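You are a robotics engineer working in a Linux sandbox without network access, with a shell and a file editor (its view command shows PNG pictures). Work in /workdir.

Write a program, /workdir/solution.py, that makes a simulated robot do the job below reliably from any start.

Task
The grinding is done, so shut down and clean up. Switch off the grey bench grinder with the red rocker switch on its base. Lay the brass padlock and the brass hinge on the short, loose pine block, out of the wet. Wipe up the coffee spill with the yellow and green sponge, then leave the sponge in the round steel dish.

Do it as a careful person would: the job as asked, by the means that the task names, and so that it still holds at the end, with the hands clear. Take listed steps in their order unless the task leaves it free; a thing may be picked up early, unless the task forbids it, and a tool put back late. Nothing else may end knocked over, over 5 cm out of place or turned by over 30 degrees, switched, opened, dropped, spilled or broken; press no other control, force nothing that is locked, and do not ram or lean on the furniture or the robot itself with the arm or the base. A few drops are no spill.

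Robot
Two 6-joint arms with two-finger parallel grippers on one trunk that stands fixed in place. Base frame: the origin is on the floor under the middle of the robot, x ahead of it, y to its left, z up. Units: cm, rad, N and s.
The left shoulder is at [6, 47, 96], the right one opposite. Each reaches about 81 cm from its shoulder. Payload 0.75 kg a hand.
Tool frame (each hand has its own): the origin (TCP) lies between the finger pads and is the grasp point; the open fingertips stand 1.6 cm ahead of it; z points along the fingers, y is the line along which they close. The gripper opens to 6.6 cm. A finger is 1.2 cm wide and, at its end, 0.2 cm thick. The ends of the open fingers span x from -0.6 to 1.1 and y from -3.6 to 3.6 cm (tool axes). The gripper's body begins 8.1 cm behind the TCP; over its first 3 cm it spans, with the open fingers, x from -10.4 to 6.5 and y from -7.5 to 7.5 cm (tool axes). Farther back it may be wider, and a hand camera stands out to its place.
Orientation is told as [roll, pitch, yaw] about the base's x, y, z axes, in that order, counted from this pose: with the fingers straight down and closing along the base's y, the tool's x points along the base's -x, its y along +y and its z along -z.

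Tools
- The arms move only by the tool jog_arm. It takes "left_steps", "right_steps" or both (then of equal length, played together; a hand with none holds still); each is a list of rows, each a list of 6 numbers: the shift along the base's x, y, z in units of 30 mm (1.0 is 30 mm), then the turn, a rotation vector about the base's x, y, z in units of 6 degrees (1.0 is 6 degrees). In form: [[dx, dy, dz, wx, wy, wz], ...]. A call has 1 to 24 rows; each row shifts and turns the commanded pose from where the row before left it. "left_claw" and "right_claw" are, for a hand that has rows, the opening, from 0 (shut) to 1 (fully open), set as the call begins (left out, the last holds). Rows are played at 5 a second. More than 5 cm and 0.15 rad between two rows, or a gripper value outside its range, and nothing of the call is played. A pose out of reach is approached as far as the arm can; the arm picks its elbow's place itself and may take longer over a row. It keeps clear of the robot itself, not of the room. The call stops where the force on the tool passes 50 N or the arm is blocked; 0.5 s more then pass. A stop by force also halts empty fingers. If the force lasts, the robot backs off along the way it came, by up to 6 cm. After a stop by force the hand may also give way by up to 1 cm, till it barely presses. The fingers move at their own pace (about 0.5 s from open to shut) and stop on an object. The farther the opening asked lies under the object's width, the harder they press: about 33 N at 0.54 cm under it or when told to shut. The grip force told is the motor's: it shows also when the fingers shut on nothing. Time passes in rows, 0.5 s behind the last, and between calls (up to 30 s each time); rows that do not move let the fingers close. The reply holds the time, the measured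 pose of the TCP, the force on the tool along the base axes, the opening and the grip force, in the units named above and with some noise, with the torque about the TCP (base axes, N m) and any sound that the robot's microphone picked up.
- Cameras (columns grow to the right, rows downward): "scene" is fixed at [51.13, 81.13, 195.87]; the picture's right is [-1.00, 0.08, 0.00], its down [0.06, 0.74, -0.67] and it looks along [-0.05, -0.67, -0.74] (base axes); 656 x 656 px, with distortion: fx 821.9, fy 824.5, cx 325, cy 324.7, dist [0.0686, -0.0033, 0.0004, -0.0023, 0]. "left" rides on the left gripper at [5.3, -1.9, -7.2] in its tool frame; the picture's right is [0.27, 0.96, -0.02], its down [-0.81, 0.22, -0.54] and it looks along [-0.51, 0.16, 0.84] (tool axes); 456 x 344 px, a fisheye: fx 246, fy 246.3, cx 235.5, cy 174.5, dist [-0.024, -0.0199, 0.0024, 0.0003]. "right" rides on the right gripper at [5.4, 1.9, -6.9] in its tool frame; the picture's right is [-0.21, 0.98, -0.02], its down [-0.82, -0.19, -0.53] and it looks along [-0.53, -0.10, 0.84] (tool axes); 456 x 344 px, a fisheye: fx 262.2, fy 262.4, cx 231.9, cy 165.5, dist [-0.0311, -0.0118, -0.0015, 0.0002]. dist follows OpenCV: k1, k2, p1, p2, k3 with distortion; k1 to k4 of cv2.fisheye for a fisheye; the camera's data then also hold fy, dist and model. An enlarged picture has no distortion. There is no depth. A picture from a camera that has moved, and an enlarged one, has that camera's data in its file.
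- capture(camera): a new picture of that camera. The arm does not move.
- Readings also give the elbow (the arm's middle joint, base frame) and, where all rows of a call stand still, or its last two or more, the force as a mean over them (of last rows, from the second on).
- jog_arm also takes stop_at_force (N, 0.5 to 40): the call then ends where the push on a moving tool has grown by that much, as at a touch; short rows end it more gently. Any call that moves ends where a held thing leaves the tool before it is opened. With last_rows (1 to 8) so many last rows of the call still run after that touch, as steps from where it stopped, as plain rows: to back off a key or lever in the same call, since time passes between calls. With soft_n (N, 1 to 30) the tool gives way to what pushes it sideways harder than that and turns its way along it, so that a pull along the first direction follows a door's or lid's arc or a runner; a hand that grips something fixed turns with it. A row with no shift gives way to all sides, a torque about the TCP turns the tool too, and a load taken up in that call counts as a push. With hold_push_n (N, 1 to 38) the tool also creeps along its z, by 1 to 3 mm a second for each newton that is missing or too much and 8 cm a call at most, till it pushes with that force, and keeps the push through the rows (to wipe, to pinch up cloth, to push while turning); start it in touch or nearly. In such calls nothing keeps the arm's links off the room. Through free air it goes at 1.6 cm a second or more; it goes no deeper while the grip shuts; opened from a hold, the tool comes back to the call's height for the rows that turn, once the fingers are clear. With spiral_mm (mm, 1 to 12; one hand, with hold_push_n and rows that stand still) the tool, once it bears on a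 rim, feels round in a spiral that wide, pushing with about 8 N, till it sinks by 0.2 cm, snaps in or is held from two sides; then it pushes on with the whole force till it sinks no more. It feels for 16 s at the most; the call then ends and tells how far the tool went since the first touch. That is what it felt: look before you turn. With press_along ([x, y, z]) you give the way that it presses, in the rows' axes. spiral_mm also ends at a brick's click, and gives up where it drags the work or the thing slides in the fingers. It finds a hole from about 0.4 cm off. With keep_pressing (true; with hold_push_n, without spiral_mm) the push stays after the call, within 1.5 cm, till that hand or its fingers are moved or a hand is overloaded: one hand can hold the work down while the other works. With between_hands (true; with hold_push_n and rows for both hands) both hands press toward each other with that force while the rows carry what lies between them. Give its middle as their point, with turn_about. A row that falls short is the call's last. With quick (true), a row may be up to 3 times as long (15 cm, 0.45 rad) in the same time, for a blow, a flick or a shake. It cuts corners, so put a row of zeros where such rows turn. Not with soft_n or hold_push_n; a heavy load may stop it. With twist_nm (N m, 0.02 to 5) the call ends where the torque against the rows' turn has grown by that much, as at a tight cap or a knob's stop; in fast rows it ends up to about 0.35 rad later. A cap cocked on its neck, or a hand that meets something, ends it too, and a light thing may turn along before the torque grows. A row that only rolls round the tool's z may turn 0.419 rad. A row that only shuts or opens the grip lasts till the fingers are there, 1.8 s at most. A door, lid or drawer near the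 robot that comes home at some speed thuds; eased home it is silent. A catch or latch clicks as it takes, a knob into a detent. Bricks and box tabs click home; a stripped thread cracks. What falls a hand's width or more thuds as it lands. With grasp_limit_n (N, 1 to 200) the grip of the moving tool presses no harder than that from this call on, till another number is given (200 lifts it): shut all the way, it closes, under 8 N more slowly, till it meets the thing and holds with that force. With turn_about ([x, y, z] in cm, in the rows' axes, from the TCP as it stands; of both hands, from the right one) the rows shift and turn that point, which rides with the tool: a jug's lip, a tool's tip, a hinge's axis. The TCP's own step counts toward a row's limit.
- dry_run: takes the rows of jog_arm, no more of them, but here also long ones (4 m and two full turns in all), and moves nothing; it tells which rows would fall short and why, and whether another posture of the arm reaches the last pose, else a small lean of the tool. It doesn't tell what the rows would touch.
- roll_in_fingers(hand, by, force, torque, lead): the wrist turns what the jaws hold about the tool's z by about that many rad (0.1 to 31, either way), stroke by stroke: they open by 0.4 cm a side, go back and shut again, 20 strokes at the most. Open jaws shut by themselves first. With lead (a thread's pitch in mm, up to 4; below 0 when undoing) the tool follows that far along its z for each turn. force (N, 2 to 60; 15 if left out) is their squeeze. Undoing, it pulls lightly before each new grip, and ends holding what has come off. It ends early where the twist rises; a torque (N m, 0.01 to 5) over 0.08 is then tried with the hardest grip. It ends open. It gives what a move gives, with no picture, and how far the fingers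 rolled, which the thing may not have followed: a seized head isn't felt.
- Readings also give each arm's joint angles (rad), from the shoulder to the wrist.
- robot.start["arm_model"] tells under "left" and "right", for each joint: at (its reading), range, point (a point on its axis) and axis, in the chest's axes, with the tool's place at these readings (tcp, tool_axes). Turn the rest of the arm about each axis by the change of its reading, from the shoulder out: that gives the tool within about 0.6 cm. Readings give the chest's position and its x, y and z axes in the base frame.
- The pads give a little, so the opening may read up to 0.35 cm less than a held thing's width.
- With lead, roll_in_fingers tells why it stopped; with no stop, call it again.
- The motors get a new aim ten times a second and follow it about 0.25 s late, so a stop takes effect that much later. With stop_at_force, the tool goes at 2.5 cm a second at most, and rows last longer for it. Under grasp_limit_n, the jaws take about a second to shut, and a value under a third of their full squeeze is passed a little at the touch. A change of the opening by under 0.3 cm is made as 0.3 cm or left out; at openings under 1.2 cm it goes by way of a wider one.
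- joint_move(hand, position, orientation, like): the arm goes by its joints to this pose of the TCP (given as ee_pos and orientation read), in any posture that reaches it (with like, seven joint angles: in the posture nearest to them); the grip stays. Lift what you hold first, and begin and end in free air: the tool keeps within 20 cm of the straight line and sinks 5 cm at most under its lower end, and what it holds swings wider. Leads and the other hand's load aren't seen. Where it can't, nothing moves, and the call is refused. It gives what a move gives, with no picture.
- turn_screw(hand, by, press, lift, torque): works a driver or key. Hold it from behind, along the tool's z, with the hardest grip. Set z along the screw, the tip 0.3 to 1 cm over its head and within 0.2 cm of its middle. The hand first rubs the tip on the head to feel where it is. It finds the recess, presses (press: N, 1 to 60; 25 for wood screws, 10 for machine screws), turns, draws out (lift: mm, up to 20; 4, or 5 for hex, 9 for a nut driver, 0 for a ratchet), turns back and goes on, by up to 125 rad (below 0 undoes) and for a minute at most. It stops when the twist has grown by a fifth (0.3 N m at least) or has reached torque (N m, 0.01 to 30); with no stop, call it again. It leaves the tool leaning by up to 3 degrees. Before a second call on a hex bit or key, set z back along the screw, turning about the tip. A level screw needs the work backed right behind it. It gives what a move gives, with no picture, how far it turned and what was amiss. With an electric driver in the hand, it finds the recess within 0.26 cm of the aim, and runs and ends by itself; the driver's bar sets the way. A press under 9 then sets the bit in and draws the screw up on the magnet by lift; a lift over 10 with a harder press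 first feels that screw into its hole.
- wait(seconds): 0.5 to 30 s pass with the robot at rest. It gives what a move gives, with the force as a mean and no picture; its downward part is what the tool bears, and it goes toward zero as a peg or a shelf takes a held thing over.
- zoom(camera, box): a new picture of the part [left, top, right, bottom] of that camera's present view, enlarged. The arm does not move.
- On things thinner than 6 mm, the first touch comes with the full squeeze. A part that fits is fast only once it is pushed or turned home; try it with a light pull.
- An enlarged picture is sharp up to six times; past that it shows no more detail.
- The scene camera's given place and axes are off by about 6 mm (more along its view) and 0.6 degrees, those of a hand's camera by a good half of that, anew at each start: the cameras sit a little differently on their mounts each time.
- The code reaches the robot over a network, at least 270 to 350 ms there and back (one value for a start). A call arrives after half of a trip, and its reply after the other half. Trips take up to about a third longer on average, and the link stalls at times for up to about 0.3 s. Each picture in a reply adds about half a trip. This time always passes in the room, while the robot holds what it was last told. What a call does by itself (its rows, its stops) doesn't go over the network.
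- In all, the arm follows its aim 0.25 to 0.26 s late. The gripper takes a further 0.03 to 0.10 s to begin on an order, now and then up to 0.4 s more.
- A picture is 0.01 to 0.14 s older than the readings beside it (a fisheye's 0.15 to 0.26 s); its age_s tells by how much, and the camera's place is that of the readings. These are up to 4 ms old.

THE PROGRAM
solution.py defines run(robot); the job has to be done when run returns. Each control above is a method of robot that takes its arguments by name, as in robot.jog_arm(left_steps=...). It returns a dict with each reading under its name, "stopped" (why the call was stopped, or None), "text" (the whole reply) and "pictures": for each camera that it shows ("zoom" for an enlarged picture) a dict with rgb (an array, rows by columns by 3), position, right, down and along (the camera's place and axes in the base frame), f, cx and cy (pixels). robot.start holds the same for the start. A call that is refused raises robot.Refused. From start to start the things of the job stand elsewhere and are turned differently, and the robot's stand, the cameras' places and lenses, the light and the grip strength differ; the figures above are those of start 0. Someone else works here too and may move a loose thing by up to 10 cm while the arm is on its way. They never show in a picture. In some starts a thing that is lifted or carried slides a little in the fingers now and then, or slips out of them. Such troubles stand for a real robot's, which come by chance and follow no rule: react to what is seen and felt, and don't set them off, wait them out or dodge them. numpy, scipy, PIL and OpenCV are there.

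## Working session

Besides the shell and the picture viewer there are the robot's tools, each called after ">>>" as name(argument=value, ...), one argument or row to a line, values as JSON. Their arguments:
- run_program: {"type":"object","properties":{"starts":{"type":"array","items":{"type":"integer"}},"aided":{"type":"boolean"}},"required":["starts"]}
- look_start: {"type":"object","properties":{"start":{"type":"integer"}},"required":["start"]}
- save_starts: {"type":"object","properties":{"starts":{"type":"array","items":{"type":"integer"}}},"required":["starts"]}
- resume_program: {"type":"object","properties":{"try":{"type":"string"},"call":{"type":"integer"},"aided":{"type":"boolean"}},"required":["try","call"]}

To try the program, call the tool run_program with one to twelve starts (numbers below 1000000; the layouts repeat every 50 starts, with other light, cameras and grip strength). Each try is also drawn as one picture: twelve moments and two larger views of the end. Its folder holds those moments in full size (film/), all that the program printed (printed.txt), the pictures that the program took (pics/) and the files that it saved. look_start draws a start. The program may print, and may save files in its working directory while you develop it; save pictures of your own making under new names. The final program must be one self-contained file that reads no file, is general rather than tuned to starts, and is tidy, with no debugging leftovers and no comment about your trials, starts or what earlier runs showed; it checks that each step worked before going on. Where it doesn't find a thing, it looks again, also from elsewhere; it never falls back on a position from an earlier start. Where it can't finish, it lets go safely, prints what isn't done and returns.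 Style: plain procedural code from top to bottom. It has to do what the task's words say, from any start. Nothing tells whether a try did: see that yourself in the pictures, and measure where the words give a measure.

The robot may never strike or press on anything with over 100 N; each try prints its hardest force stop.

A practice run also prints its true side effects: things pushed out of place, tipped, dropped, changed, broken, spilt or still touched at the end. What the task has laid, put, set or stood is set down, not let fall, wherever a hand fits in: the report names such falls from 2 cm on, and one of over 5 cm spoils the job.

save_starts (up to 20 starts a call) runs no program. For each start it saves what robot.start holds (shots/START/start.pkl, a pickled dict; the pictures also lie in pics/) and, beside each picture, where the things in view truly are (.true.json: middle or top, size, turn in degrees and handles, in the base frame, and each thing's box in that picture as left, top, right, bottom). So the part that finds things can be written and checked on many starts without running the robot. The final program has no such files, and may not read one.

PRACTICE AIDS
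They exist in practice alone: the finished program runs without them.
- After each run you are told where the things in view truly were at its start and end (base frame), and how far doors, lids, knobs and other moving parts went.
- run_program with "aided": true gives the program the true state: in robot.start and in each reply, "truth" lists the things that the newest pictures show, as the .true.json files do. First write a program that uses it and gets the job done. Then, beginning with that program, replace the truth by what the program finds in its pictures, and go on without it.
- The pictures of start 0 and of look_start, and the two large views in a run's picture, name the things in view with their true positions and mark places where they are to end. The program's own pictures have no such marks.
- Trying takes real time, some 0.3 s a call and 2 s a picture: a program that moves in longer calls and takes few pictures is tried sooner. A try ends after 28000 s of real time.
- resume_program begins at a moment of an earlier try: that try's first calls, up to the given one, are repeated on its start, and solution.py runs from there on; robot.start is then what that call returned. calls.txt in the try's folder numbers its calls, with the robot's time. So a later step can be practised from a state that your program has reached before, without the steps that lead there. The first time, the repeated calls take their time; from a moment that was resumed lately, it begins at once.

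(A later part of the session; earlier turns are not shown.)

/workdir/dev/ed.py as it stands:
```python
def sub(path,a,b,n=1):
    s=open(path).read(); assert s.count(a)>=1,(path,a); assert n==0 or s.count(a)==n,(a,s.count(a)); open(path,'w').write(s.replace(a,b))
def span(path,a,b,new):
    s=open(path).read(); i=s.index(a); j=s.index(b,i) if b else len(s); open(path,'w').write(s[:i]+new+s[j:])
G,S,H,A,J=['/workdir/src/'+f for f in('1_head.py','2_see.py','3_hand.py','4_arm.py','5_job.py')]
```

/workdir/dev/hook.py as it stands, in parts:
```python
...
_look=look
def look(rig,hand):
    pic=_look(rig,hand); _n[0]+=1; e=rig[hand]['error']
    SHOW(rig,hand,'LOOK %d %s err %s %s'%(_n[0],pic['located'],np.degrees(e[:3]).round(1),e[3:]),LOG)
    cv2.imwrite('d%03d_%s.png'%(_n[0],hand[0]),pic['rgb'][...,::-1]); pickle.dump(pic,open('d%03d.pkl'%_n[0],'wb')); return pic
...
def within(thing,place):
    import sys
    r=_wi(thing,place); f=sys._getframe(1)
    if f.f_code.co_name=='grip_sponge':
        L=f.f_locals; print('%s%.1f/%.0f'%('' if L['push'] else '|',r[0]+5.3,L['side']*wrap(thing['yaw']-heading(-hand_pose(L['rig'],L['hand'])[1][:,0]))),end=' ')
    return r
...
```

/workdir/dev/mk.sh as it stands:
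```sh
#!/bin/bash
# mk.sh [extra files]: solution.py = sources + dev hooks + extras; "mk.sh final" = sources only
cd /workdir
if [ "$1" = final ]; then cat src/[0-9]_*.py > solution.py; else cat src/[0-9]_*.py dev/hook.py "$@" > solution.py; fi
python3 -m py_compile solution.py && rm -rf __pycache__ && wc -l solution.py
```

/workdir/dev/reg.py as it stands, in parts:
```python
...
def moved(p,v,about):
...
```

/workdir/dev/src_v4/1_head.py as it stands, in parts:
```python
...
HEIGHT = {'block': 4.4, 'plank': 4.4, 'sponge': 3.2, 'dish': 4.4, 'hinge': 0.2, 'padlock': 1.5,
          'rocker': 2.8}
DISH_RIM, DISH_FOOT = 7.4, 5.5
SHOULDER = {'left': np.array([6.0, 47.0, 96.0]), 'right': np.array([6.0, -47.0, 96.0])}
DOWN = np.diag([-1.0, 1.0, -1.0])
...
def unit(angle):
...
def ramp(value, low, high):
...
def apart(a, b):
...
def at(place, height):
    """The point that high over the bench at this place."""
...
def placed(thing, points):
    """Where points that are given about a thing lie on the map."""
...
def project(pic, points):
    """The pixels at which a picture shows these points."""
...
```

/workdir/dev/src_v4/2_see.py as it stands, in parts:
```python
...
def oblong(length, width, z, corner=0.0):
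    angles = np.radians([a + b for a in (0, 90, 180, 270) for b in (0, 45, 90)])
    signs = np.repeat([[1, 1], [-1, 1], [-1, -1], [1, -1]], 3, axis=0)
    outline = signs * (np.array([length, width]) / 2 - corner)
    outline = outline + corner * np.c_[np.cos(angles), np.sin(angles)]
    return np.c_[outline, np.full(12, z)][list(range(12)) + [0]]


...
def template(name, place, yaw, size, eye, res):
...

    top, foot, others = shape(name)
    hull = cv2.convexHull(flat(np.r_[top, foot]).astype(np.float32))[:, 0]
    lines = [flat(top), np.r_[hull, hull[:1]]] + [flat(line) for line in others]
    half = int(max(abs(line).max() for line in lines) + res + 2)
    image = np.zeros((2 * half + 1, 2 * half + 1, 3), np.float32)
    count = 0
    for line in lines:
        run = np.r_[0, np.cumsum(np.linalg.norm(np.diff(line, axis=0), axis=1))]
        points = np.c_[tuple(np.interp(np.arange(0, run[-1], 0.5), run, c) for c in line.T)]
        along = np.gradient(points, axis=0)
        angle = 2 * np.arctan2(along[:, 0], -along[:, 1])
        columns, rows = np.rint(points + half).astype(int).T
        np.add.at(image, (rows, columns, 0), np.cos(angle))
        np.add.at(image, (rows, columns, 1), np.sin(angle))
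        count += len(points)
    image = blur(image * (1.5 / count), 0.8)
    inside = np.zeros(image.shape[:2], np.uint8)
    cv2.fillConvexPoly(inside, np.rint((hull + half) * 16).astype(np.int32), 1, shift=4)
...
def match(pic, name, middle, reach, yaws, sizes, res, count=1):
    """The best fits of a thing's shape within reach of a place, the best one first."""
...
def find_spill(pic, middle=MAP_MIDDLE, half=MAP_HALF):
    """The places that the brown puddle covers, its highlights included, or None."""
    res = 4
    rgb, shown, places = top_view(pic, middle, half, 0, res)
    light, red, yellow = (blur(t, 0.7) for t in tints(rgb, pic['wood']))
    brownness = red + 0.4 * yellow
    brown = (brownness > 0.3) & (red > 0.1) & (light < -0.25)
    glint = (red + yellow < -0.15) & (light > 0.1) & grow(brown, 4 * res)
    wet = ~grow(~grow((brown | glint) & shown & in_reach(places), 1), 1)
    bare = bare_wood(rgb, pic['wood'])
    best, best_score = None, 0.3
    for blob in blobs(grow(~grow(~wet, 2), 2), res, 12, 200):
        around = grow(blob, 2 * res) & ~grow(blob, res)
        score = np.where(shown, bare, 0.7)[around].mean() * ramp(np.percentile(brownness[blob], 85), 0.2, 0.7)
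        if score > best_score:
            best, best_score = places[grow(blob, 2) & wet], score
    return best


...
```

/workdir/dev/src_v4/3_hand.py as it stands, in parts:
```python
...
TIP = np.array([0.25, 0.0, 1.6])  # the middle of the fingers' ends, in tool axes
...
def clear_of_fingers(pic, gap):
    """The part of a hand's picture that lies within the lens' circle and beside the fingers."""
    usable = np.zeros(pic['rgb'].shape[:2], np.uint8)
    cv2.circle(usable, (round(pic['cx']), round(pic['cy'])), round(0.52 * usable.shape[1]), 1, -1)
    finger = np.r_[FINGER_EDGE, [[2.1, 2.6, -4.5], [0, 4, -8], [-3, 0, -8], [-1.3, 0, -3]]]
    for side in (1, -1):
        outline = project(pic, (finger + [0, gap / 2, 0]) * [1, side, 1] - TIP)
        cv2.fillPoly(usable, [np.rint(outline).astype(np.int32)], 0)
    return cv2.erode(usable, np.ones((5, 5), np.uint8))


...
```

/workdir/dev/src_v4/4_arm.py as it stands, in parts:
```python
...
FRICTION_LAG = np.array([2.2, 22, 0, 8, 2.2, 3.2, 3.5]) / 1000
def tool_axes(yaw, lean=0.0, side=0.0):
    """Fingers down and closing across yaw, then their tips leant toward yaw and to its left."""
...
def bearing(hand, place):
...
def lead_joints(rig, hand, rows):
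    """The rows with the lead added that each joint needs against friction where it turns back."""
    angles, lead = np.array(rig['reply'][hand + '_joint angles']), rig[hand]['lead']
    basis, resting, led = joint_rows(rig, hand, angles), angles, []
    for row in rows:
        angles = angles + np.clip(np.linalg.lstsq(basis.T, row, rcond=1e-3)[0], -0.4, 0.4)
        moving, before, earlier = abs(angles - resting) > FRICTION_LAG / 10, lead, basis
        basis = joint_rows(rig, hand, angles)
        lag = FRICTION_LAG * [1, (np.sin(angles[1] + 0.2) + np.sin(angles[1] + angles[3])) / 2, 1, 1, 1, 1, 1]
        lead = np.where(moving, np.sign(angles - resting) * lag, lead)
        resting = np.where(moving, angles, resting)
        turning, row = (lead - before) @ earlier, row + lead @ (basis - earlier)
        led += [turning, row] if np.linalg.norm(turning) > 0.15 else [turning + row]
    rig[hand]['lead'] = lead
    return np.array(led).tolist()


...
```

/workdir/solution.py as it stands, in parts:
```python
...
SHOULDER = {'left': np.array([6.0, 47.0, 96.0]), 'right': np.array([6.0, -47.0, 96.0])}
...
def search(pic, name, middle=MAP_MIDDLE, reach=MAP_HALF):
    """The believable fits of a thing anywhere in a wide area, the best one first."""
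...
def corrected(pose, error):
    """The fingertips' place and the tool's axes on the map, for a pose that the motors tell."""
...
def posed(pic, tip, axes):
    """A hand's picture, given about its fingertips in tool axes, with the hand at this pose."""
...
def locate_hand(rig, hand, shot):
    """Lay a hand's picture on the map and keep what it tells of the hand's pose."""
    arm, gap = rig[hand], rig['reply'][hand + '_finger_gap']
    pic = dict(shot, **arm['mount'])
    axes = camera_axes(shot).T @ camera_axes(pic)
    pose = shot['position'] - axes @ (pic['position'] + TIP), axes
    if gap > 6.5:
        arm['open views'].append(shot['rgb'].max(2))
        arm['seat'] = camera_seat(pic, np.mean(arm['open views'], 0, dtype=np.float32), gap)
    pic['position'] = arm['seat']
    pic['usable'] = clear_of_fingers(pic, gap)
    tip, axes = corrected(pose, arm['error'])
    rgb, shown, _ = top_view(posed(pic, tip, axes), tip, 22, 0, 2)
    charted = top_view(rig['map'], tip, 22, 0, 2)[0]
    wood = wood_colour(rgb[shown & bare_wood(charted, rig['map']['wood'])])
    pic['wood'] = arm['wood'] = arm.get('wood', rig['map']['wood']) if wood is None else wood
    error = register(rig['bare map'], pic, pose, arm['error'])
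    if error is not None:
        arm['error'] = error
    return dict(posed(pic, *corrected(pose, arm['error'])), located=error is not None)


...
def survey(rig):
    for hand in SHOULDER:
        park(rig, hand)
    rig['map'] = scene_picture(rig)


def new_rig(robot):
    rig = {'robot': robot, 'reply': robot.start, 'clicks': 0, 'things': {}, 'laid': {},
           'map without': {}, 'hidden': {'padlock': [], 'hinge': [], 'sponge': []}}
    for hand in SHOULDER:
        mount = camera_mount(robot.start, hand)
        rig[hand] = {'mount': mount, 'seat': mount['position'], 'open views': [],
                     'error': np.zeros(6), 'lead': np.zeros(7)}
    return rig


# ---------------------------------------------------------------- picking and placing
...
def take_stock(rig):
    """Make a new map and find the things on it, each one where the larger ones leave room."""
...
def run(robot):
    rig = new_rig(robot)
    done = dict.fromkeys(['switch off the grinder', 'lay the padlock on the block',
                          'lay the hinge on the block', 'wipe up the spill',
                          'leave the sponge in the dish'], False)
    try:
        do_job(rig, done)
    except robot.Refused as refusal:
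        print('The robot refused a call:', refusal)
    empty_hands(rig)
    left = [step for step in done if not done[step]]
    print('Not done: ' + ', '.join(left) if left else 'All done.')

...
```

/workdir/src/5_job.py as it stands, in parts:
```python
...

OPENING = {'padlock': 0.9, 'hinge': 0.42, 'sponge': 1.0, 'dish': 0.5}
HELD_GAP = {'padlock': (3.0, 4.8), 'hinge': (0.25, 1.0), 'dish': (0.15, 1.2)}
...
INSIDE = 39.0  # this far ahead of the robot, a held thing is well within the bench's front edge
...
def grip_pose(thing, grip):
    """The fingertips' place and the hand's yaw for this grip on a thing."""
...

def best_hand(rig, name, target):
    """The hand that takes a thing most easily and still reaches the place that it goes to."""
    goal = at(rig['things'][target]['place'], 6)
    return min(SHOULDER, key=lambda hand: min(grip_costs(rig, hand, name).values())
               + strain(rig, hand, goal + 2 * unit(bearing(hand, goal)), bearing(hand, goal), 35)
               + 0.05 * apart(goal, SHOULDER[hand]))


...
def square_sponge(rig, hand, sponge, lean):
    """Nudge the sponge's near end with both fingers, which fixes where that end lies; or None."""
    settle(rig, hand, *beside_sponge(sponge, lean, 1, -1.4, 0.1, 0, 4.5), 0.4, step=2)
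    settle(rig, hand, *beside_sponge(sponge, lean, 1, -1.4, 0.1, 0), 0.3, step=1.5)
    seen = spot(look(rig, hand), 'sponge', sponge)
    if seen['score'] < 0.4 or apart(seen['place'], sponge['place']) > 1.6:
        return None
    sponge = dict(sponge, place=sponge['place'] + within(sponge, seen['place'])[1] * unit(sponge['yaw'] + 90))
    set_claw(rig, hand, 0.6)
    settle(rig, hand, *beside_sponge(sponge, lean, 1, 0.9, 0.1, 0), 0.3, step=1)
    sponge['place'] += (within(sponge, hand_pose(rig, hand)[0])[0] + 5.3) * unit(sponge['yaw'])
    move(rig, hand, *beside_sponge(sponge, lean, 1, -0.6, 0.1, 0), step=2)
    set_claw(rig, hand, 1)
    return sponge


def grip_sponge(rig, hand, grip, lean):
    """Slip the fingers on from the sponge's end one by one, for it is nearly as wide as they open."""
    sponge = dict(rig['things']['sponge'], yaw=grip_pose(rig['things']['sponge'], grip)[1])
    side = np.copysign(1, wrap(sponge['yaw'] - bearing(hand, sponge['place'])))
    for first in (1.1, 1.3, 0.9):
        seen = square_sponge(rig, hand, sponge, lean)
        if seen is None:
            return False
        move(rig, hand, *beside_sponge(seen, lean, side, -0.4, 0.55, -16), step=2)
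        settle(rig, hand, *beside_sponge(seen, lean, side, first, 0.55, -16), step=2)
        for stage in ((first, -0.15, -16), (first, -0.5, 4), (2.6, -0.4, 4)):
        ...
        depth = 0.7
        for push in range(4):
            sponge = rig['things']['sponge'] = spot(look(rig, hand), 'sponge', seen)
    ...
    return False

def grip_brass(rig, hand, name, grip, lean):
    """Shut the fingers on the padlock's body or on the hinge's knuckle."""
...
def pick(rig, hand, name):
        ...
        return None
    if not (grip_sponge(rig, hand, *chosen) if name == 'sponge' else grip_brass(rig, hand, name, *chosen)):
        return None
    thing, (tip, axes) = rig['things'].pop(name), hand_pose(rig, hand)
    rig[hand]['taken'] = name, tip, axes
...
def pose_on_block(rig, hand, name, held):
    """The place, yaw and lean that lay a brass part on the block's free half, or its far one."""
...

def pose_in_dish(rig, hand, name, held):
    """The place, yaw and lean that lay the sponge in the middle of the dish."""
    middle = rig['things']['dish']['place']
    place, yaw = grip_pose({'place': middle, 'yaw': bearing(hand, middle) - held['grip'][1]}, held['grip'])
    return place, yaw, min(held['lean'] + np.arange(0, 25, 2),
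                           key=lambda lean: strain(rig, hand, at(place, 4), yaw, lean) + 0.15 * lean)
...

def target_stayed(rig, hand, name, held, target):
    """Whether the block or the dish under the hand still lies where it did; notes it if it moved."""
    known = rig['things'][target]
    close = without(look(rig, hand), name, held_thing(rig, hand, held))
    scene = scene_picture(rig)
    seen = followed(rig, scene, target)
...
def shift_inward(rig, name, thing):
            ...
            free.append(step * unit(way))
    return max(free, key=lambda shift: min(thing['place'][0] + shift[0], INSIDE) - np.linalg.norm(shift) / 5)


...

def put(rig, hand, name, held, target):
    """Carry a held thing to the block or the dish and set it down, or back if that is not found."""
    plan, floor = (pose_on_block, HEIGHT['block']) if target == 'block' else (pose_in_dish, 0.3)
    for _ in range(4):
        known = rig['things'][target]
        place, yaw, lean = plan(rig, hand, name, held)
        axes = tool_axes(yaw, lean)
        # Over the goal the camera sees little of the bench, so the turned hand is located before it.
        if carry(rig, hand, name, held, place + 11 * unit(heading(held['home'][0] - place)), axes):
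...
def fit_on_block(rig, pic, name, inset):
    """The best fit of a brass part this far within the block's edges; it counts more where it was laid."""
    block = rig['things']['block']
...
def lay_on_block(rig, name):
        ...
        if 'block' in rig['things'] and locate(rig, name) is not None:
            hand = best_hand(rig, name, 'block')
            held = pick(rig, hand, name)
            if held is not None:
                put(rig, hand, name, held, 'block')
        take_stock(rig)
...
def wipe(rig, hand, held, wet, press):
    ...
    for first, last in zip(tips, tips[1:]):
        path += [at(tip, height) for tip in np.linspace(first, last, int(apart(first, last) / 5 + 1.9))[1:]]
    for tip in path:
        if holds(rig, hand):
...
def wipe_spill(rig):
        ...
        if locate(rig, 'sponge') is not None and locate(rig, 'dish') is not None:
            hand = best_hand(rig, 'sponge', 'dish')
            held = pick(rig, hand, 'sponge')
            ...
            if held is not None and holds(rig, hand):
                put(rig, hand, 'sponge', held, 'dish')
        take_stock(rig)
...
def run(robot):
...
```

```bash
cd /workdir && awk '/finger_lean/,/park/' runs/043_start133/log.txt | cut -c1-200 | tail -22; echo; grep -E "take_stock|spot dish|grip_dish|let_go|target_stayed" runs/043_start168/log.txt | sed -E 's/spo=\{[^}]*\}//; s/(pla|blo|hin|pad)=\{pla[^}]*\}//g' | cut -c1-150 | head -24
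```

```text
> finger_lean right -> 50
  press_with_fingers[3] t30 r [ 65.21 -27.71   6.82] r62.3 ylS [16.9 39.6 -0.3] W51.2 F [-2. -2.  4.] gap 0.0 15.8 
  press_with_fingers[7] t32 r [ 71.78 -25.76   6.73] r69.1 ylS [18.  49.7 -0.1] W54.5 F [-22.  -6.  -1.] gap 0.0 15.8 
LOOK 4 True err [ 0.1  1.3 -0.1] [-0.51 -1.32 -0.8 ] t32 r [ 71.85 -25.82   6.57] r69.2 ylS [18.3 50.  -0.1] W54.5 F [-22.  -6.  -1.] gap 0.0 15.8 
  press_with_fingers[4] t34 r [ 73.26 -25.36   3.42] r70.7 ylS [18.2 50.3 -0. ] W55.4 F [-22.  -8.   2.] gap 0.0 16.3 
LOOK 5 True err [0.1 1.  0. ] [-0.47 -1.41 -0.82] t34 r [ 73.3  -25.46   3.39] r70.7 ylS [18.3 50.6 -0.1] W55.4 F [-22.  -8.   2.] gap 0.0 16.3 
  press_with_fingers[2] t36 r [ 74.01 -25.09   3.31] r71.5 ylS [17.7 50.  -0.2] W56.3 F [-26. -10.  -1.] gap 0.0 15.6 
  creep[2] t38 r [ 74.35 -24.94   3.34] r71.8 ylS [17.8 50.1 -0.2] W56.6 F [-27.  -9.  -1.] gap 0.0 16.1 
  creep[2] t39 r [ 74.65 -24.87   3.23] r72.1 ylS [18.  49.8  0.3] W57.0 F [-27.  -9.  -1.] gap 0.0 15.3 
  creep[2] t40 r [ 74.94 -24.82   3.4 ] r72.4 ylS [17.8 49.8  0.3] W57.3 F [-27. -11.  -1.] gap 0.0 16.0 
  creep[2] t41 r [ 75.21 -24.7    3.28] r72.7 ylS [17.6 50.2 -0.1] W57.5 F [-27. -11.  -1.] gap 0.0 16.5 
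  creep[2] t43 r [ 75.33 -24.65   3.32] r72.8 ylS [18.1 49.7 -0.3] W57.8 F [-38. -12.   0.] gap 0.0 15.9 
  creep[2] t44 r [ 75.45 -24.47   3.17] r73.0 ylS [18.  49.1 -0. ] W58.1 F [18.  6.  2.] gap 0.0 0.0 ['heard: click', 'stops so far: 1, the hardest at 50 N', 'stopped in row 2 (right hand): the force 
> creep ended [-0.53 -0.03 -0.18] clicks 1
  press_with_fingers[4] t46 r [ 73.16 -25.45   3.41] r70.5 ylS [17.8 49.3  0.1] W55.6 F [29. 10. -2.] gap 0.0 0.1 ['stops so far: 1, the hardest at 50 N']
  press_with_fingers[5] t48 r [ 72.27 -25.63   8.64] r69.6 ylS [18.  49.8 -0.2] W55.6 F [ 8.  1. -7.] gap 0.0 0.0 ['stops so far: 1, the hardest at 50 N']
  press_with_fingers[5] t50 r [ 61.97 -28.92  12.07] r58.8 ylS [17.6 31.2  0.2] W52.9 F [21.  6.  1.] gap 0.0 0.0 ['stops so far: 1, the hardest at 50 N']
  park[22] t55 r [  9.11 -20.96  23.96] r26.2 ylS [83.1  0.9  0.2] W45.7 F [ 2. 13.  6.] gap 0.0 0.2 ['stops so far: 1, the hardest at 50 N']

> take_stock -> { dis={pla=[ 64.  -14.1  86. ] yaw=0 siz=1.02 sco=1.37}   }
  grip_dish[10] t35 r [ 60.86 -21.32   9.37] r60.6 ylS [-24.9  36.4  19.4] W50.1 F [19. 10. -2.] gap 3.3 0.0 
> spot dish -> {pla=[ 59.4 -17.1  86. ] yaw=0.00 siz=1.02 sco=0.69}
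  grip_dish[3] t37 r [ 55.78 -24.58   7.26] r54.6 ylS [-25.3  34.7  20.7] W43.8 F [17. 11. -1.] gap 3.3 0.0 
> spot dish -> {pla=[ 59.5 -17.4  86. ] yaw=0.00 siz=1.00 sco=0.66}
  grip_dish[3] t40 r [ 56.15 -24.57   6.08] r54.9 ylS [-24.5  35.3  21.3] W43.6 F [2. 2. 6.] gap 3.3 0.0 
  grip_dish[7] t42 r [ 56.81 -23.23   2.13] r56.1 ylS [-24.7  35.1  21.1] W43.9 F [-12.  -8.   5.] gap 3.3 0.1 
  grip_dish[3] t44 r [ 56.85 -23.1    2.18] r56.2 ylS [-24.4  35.   21.2] W44.0 F [-10.  -6.   2.] gap 0.24 31.2 
> grip_dish right -> True
  let_go[3] t76 r [ 56.65 -23.12   2.08] r56.0 ylS [-24.5  34.6  21. ] W43.9 F [ 5.  3. -5.] gap 2.04 0.0 
  let_go[6] t78 r [ 57.   -23.07   5.33] r56.3 ylS [-24.9  34.6  21.1] W45.1 F [ -1.  -2. -10.] gap 2.04 0.2 
> take_stock -> { dis={pla=[ 59.1 -17.   86. ] yaw=0 siz=1.02 sco=1.36}   }
> target_stayed left padlock block -> True
  let_go[3] t192 l [42.36  8.15  5.05] r53.2 ylS [-113.4   30.6    0.6] W52.4 F [10. -8. 10.] gap 5.91 0.0 
  let_go[6] t194 l [42.31  8.22  8.26] r53.1 ylS [-114.1   29.8    0.2] W53.6 F [ 1. -1. -7.] gap 5.94 0.1 
> take_stock -> { dis={pla=[ 59.1 -17.   86. ] yaw=0 siz=1.02 sco=1.36}   }
> take_stock -> { dis={pla=[ 59.1 -17.   86. ] yaw=0 siz=1.02 sco=1.36}   }
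> target_stayed left hinge block -> True
  let_go[3] t303 l [34.62 12.33  5.4 ] r45.0 ylS [-113.6   25.2    0.3] W45.4 F [ 1. -1. 12.] gap 2.25 0.1 
  let_go[6] t306 l [34.78 12.39  8.33] r45.0 ylS [-113.9   24.3   -0. ] W46.9 F [ 0. -0. -8.] gap 2.34 0.0 
> take_stock -> { dis={pla=[ 59.1 -17.   86. ] yaw=0 siz=1.02 sco=1.35}  }
> target_stayed right sponge dish -> True
  let_go[3] t453 r [ 57.9  -17.71   1.51] r59.6 ylS [29.7 20.2 -0.4] W53.2 F [2. 1. 0.] gap 6.6 0.0 
  let_go[3] t454 r [ 57.95 -17.62   4.57] r59.7 ylS [29.7 19.4 -0.4] W54.3 F [-1. -1. -9.] gap 6.6 0.1 
```

```bash
cd /workdir && cat > dev/t52.py <<'EOF'
import glob,re,numpy as np
for R in sorted(glob.glob('/workdir/runs/03[67]_start*')+glob.glob('/workdir/runs/04*_start*')):
    try: L=open(R+'/log.txt').read().split('\n')
    except: continue
    F=[];out=[]
    for l in L:
        g=re.match(r'\s+creep\[\d+\] t\d+ \w \[([^\]]*)\].* W(\S+) F \[([^\]]*)\] gap (\S+)',l)
        if g: F.append(int(np.linalg.norm(np.array(g[3].split(),float)))); z=float(g[1].split()[2]); gap=float(g[4])
        if l.startswith('> creep ended'):
            out.append('%s z%.1f %s %s'%('dish' if gap>0.1 else 'FING',z,F[-5:],l[14:-8])); F=[]
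            if l.endswith('1'): break
    if 'FING' in ''.join(out) or len(out)>1: print(R[14:],out)
EOF
python3 dev/t52.py
```

```text
036_start11 ['FING z3.3 [28, 39] [-0.98 -0.25 -0.06] ']
036_start3 ['FING z3.4 [29, 30] [-0.83 -0.16  0.04] ']
036_start7 ['FING z3.5 [21, 37] [-0.88 -0.34  0.16] ']
036_start9 ['FING z4.7 [7] [-1.67  0.01  1.33] ']
037_start14 ['FING z3.3 [25, 26, 27, 41, 41] [-0.51 -0.19 -0.03] ']
037_start22 ['FING z3.3 [32, 31, 32, 32, 36] [-0.4  -0.31 -0.04] ']
037_start9 ['FING z3.3 [29, 29, 29, 26] [-0.84 -0.23 -0.03] ']
040_start31 ['FING z3.5 [31, 29, 32, 31, 35] [-0.25 -0.15  0.11] ']
041_start36 ['FING z3.3 [30, 32, 34, 36, 41] [-0.29 -0.06 -0.07] ']
041_start37 ['FING z3.4 [30, 19, 30, 38, 36] [-0.33 -0.14  0.03] ']
041_start38 ['FING z3.3 [24, 24, 12, 25, 25] [ 0.04  0.1  -0.09] ']
042_start115 ['FING z3.4 [31, 22, 26, 33, 40] [-0.19 -0.07 -0.  ] ']
042_start121 ['FING z3.3 [30, 31, 30, 33, 42] [-0.24 -0.18 -0.04] ']
043_start130 ['FING z3.2 [31, 32, 33, 7, 33] [-0.35 -0.07 -0.19] ']
043_start133 ['FING z3.2 [28, 29, 29, 39, 19] [-0.53 -0.03 -0.18] ']
```

```bash
cd /workdir && cp -r src dev/src_v5 && python3 - <<'EOF'
exec(open('dev/ed.py').read())
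sub(H,"    return dict(posed(pic, *corrected(pose, arm['error'])), located=error is not None)\n","    return posed(pic, *corrected(pose, arm['error']))\n")
sub('dev/hook.py',"    pic=_look(rig,hand); _n[0]+=1; e=rig[hand]['error']\n","    e0=rig[hand]['error']; pic=_look(rig,hand); _n[0]+=1; e=rig[hand]['error']; pic['located']=e is not e0\n")
span(A,"def new_rig(robot):","    for hand in SHOULDER:\n        mount",'''def new_rig(robot):
    """All that the program knows about the robot and the bench; take_stock() adds the maps."""
    rig = {'robot': robot, 'reply': robot.start,
           'clicks': 0,  # how many have been heard
           'things': {},  # where each thing was last seen
           'charted': {},  # where each thing lies on the newest map
           'map without': {},  # for each thing that was picked up, the rest of the bench at that time
           'laid': {},  # where each thing was set down, from the middle of the block or the dish
           'hidden': {'padlock': [], 'hinge': [], 'sponge': []}}  # goals that the arm hid from view
''')
sub(J,"""    except robot.Refused as refusal:
        print('The robot refused a call:', refusal)
""","""    except (robot.Refused, ValueError, cv2.error) as trouble:
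        print('Stopped early:', trouble)
""")
EOF
dev/mk.sh final; python3 - <<'EOF'
import ast,re
s=open('/workdir/solution.py').read(); t=ast.parse(s)
names=[n.name for n in t.body if isinstance(n,ast.FunctionDef)]
for n in t.body:
    if isinstance(n,ast.Assign):
        for x in ast.walk(n.targets[0]):
            if isinstance(x,ast.Name): names.append(x.id)
used={}
for n in ast.walk(t):
    if isinstance(n,ast.Name) and isinstance(n.ctx,ast.Load): used[n.id]=used.get(n.id,0)+1
print('unused',[n for n in names if n not in used]); print('dups',[n for n in set(names) if names.count(n)>1])
for f in t.body:
    if isinstance(f,ast.FunctionDef):
        st={x.id for x in ast.walk(f) if isinstance(x,ast.Name) and isinstance(x.ctx,ast.Store)}|{a.arg for a in f.args.args}
        ld={x.id for x in ast.walk(f) if isinstance(x,ast.Name) and isinstance(x.ctx,ast.Load)}
        if st-ld-{'_'}: print(f.name,'unused local',st-ld-{'_'})
        if st&set(names): print(f.name,'shadows',st&set(names))
print([ (i+1,len(l)) for i,l in enumerate(s.split('\n')) if len(l)>106])
print([l for l in s.split('\n') if re.search(r'start [0-9]|trial|earlier run|debug|TODO',l)])
EOF
```

```text
1520 solution.py
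unused ['DISH_FOOT']
dups []
oblong shadows {'outline'}
template shadows {'run'}
clear_of_fingers shadows {'outline'}
grip_sponge unused local {'push'}
pose_in_dish unused local {'name'}
[(350, 110), (601, 110), (954, 110), (1004, 107), (1017, 107), (1062, 107), (1115, 109), (1323, 107), (1410, 108)]
['        def misfit(trial):', '            misses = project(posed(pic, *corrected(pose, trial)), found) - pixels', '            return np.r_[misses.ravel(), (trial - guess) * np.repeat([150, 5], 3)]']
```

```bash
cd /workdir && python3 - <<'EOF'
exec(open('dev/ed.py').read())
sub(G,"DISH_RIM, DISH_FOOT = 7.4, 5.5\n","DISH_RIM = 7.4  # its radius\n")
sub(S,"""    outline = signs * (np.array([length, width]) / 2 - corner)
    outline = outline + corner * np.c_[np.cos(angles), np.sin(angles)]
    return np.c_[outline, np.full(12, z)]""","""    points = signs * (np.array([length, width]) / 2 - corner)
    points = points + corner * np.c_[np.cos(angles), np.sin(angles)]
    return np.c_[points, np.full(12, z)]""")
sub(S,"""        run = np.r_[0, np.cumsum(np.linalg.norm(np.diff(line, axis=0), axis=1))]
        points = np.c_[tuple(np.interp(np.arange(0, run[-1], 0.5), run, c) for c in line.T)]
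""","""        length = np.r_[0, np.cumsum(np.linalg.norm(np.diff(line, axis=0), axis=1))]
        points = np.c_[tuple(np.interp(np.arange(0, length[-1], 0.5), length, c) for c in line.T)]
""")
sub(H,"""        outline = project(pic, (finger + [0, gap / 2, 0]) * [1, side, 1] - TIP)
        cv2.fillPoly(usable, [np.rint(outline).astype(np.int32)], 0)
""","""        pixels = project(pic, (finger + [0, gap / 2, 0]) * [1, side, 1] - TIP)
        cv2.fillPoly(usable, [np.rint(pixels).astype(np.int32)], 0)
""")
sub(H,"trial","assumed",0)
sub(J,"for push in range(4):","for _ in range(4):")
sub('dev/hook.py',"'' if L['push'] else '|'","'' if L['depth']!=0.7 else '|'")
sub(S,"""        score = np.where(shown, bare, 0.7)[around].mean() * ramp(np.percentile(brownness[blob], 85), 0.2, 0.7)
""","""        on_wood = np.where(shown, bare, 0.7)[around].mean()
        score = on_wood * ramp(np.percentile(brownness[blob], 85), 0.2, 0.7)
""")
sub(A,"""        lag = FRICTION_LAG * [1, (np.sin(angles[1] + 0.2) + np.sin(angles[1] + angles[3])) / 2, 1, 1, 1, 1, 1]
""","""        load = (np.sin(angles[1] + 0.2) + np.sin(angles[1] + angles[3])) / 2
        lag = FRICTION_LAG * [1, load, 1, 1, 1, 1, 1]
""")
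sub(J,"OPENING = {'padlock'","TARGET = {'padlock': 'block', 'hinge': 'block', 'sponge': 'dish'}\nOPENING = {'padlock'")
sub(J,"def best_hand(rig, name, target):","def best_hand(rig, name):")
sub(J,"goal = at(rig['things'][target]['place'], 6)","goal = at(rig['things'][TARGET[name]]['place'], 6)")
sub(J,"best_hand(rig, name, 'block')","best_hand(rig, name)")
sub(J,"best_hand(rig, 'sponge', 'dish')","best_hand(rig, 'sponge')")
sub(J,"def target_stayed(rig, hand, name, held, target):","def target_stayed(rig, hand, name, held):")
sub(J,'''notes it if it moved."""
    known = rig['things'][target]
''','''notes it if it moved."""
    target = TARGET[name]
    known = rig['things'][target]
''')
sub(J,"target_stayed(rig, hand, name, held, target)","target_stayed(rig, hand, name, held)")
sub(J,"def put(rig, hand, name, held, target):","def put(rig, hand, name, held):")
sub(J,"put(rig, hand, name, held, 'block')","put(rig, hand, name, held)")
sub(J,"put(rig, hand, 'sponge', held, 'dish')","put(rig, hand, 'sponge', held)")
sub(J,"""    plan, floor = (pose_on_block, HEIGHT['block']) if target == 'block' else (pose_in_dish, 0.3)
    for _ in range(4):
        known = rig['things'][target]
        place, yaw, lean = plan(rig, hand, name, held)
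        axes = tool_axes(yaw, lean)
""","""    target = TARGET[name]
    for _ in range(4):
        known = rig['things'][target]
        if target == 'block':
            (place, yaw, lean), floor = pose_on_block(rig, hand, name, held), HEIGHT['block']
        else:
            (place, yaw, lean), floor = pose_in_dish(rig, hand, held), 0.3
        axes = tool_axes(yaw, lean)
""")
sub(J,"def pose_in_dish(rig, hand, name, held):","def pose_in_dish(rig, hand, held):")
sub(J,"""    place, yaw = grip_pose({'place': middle, 'yaw': bearing(hand, middle) - held['grip'][1]}, held['grip'])
""","""    place, yaw = grip_pose({'place': middle, 'yaw': bearing(hand, middle)}, held['grip'])
""")
sub(J,"""    sponge = dict(sponge, place=sponge['place'] + within(sponge, seen['place'])[1] * unit(sponge['yaw'] + 90))
""","""    sponge = dict(sponge, place=placed(sponge, [0, within(sponge, seen['place'])[1], 0]))
""")
sub(J,"""    return max(free, key=lambda shift: min(thing['place'][0] + shift[0], INSIDE) - np.linalg.norm(shift) / 5)
""","""    needed = INSIDE - thing['place'][0]
    return max(free, key=lambda shift: min(shift[0], needed) - 0.2 * np.linalg.norm(shift))
""")
sub(J,'''"""The best fit of a brass part this far within the block's edges; it counts more where it was laid."""''','''"""The best fit of a part this far within the block's edges; it counts more where it was laid."""''')
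sub(J,"""        path += [at(tip, height) for tip in np.linspace(first, last, int(apart(first, last) / 5 + 1.9))[1:]]
""","""        count = int(apart(first, last) / 5 + 1.9)
        path += [at(tip, height) for tip in np.linspace(first, last, count)[1:]]
""")
sub(J,"""    if not (grip_sponge(rig, hand, *chosen) if name == 'sponge' else grip_brass(rig, hand, name, *chosen)):
        return None
""","""    gripped = grip_sponge(rig, hand, *chosen) if name == 'sponge' else grip_brass(rig, hand, name, *chosen)
    if not gripped:
        return None
""")
EOF
dev/mk.sh; grep -n "'grip':" src/5_job.py; awk 'length>106{print FILENAME": "FNR": "length}' src/*.py
```

```text
1616 solution.py
287:    return {'grip': (within(thing, tip)[0], 0) if name == 'sponge' else chosen[0], 'lean': chosen[1],
src/5_job.py: 268: 107
src/5_job.py: 281: 107
```

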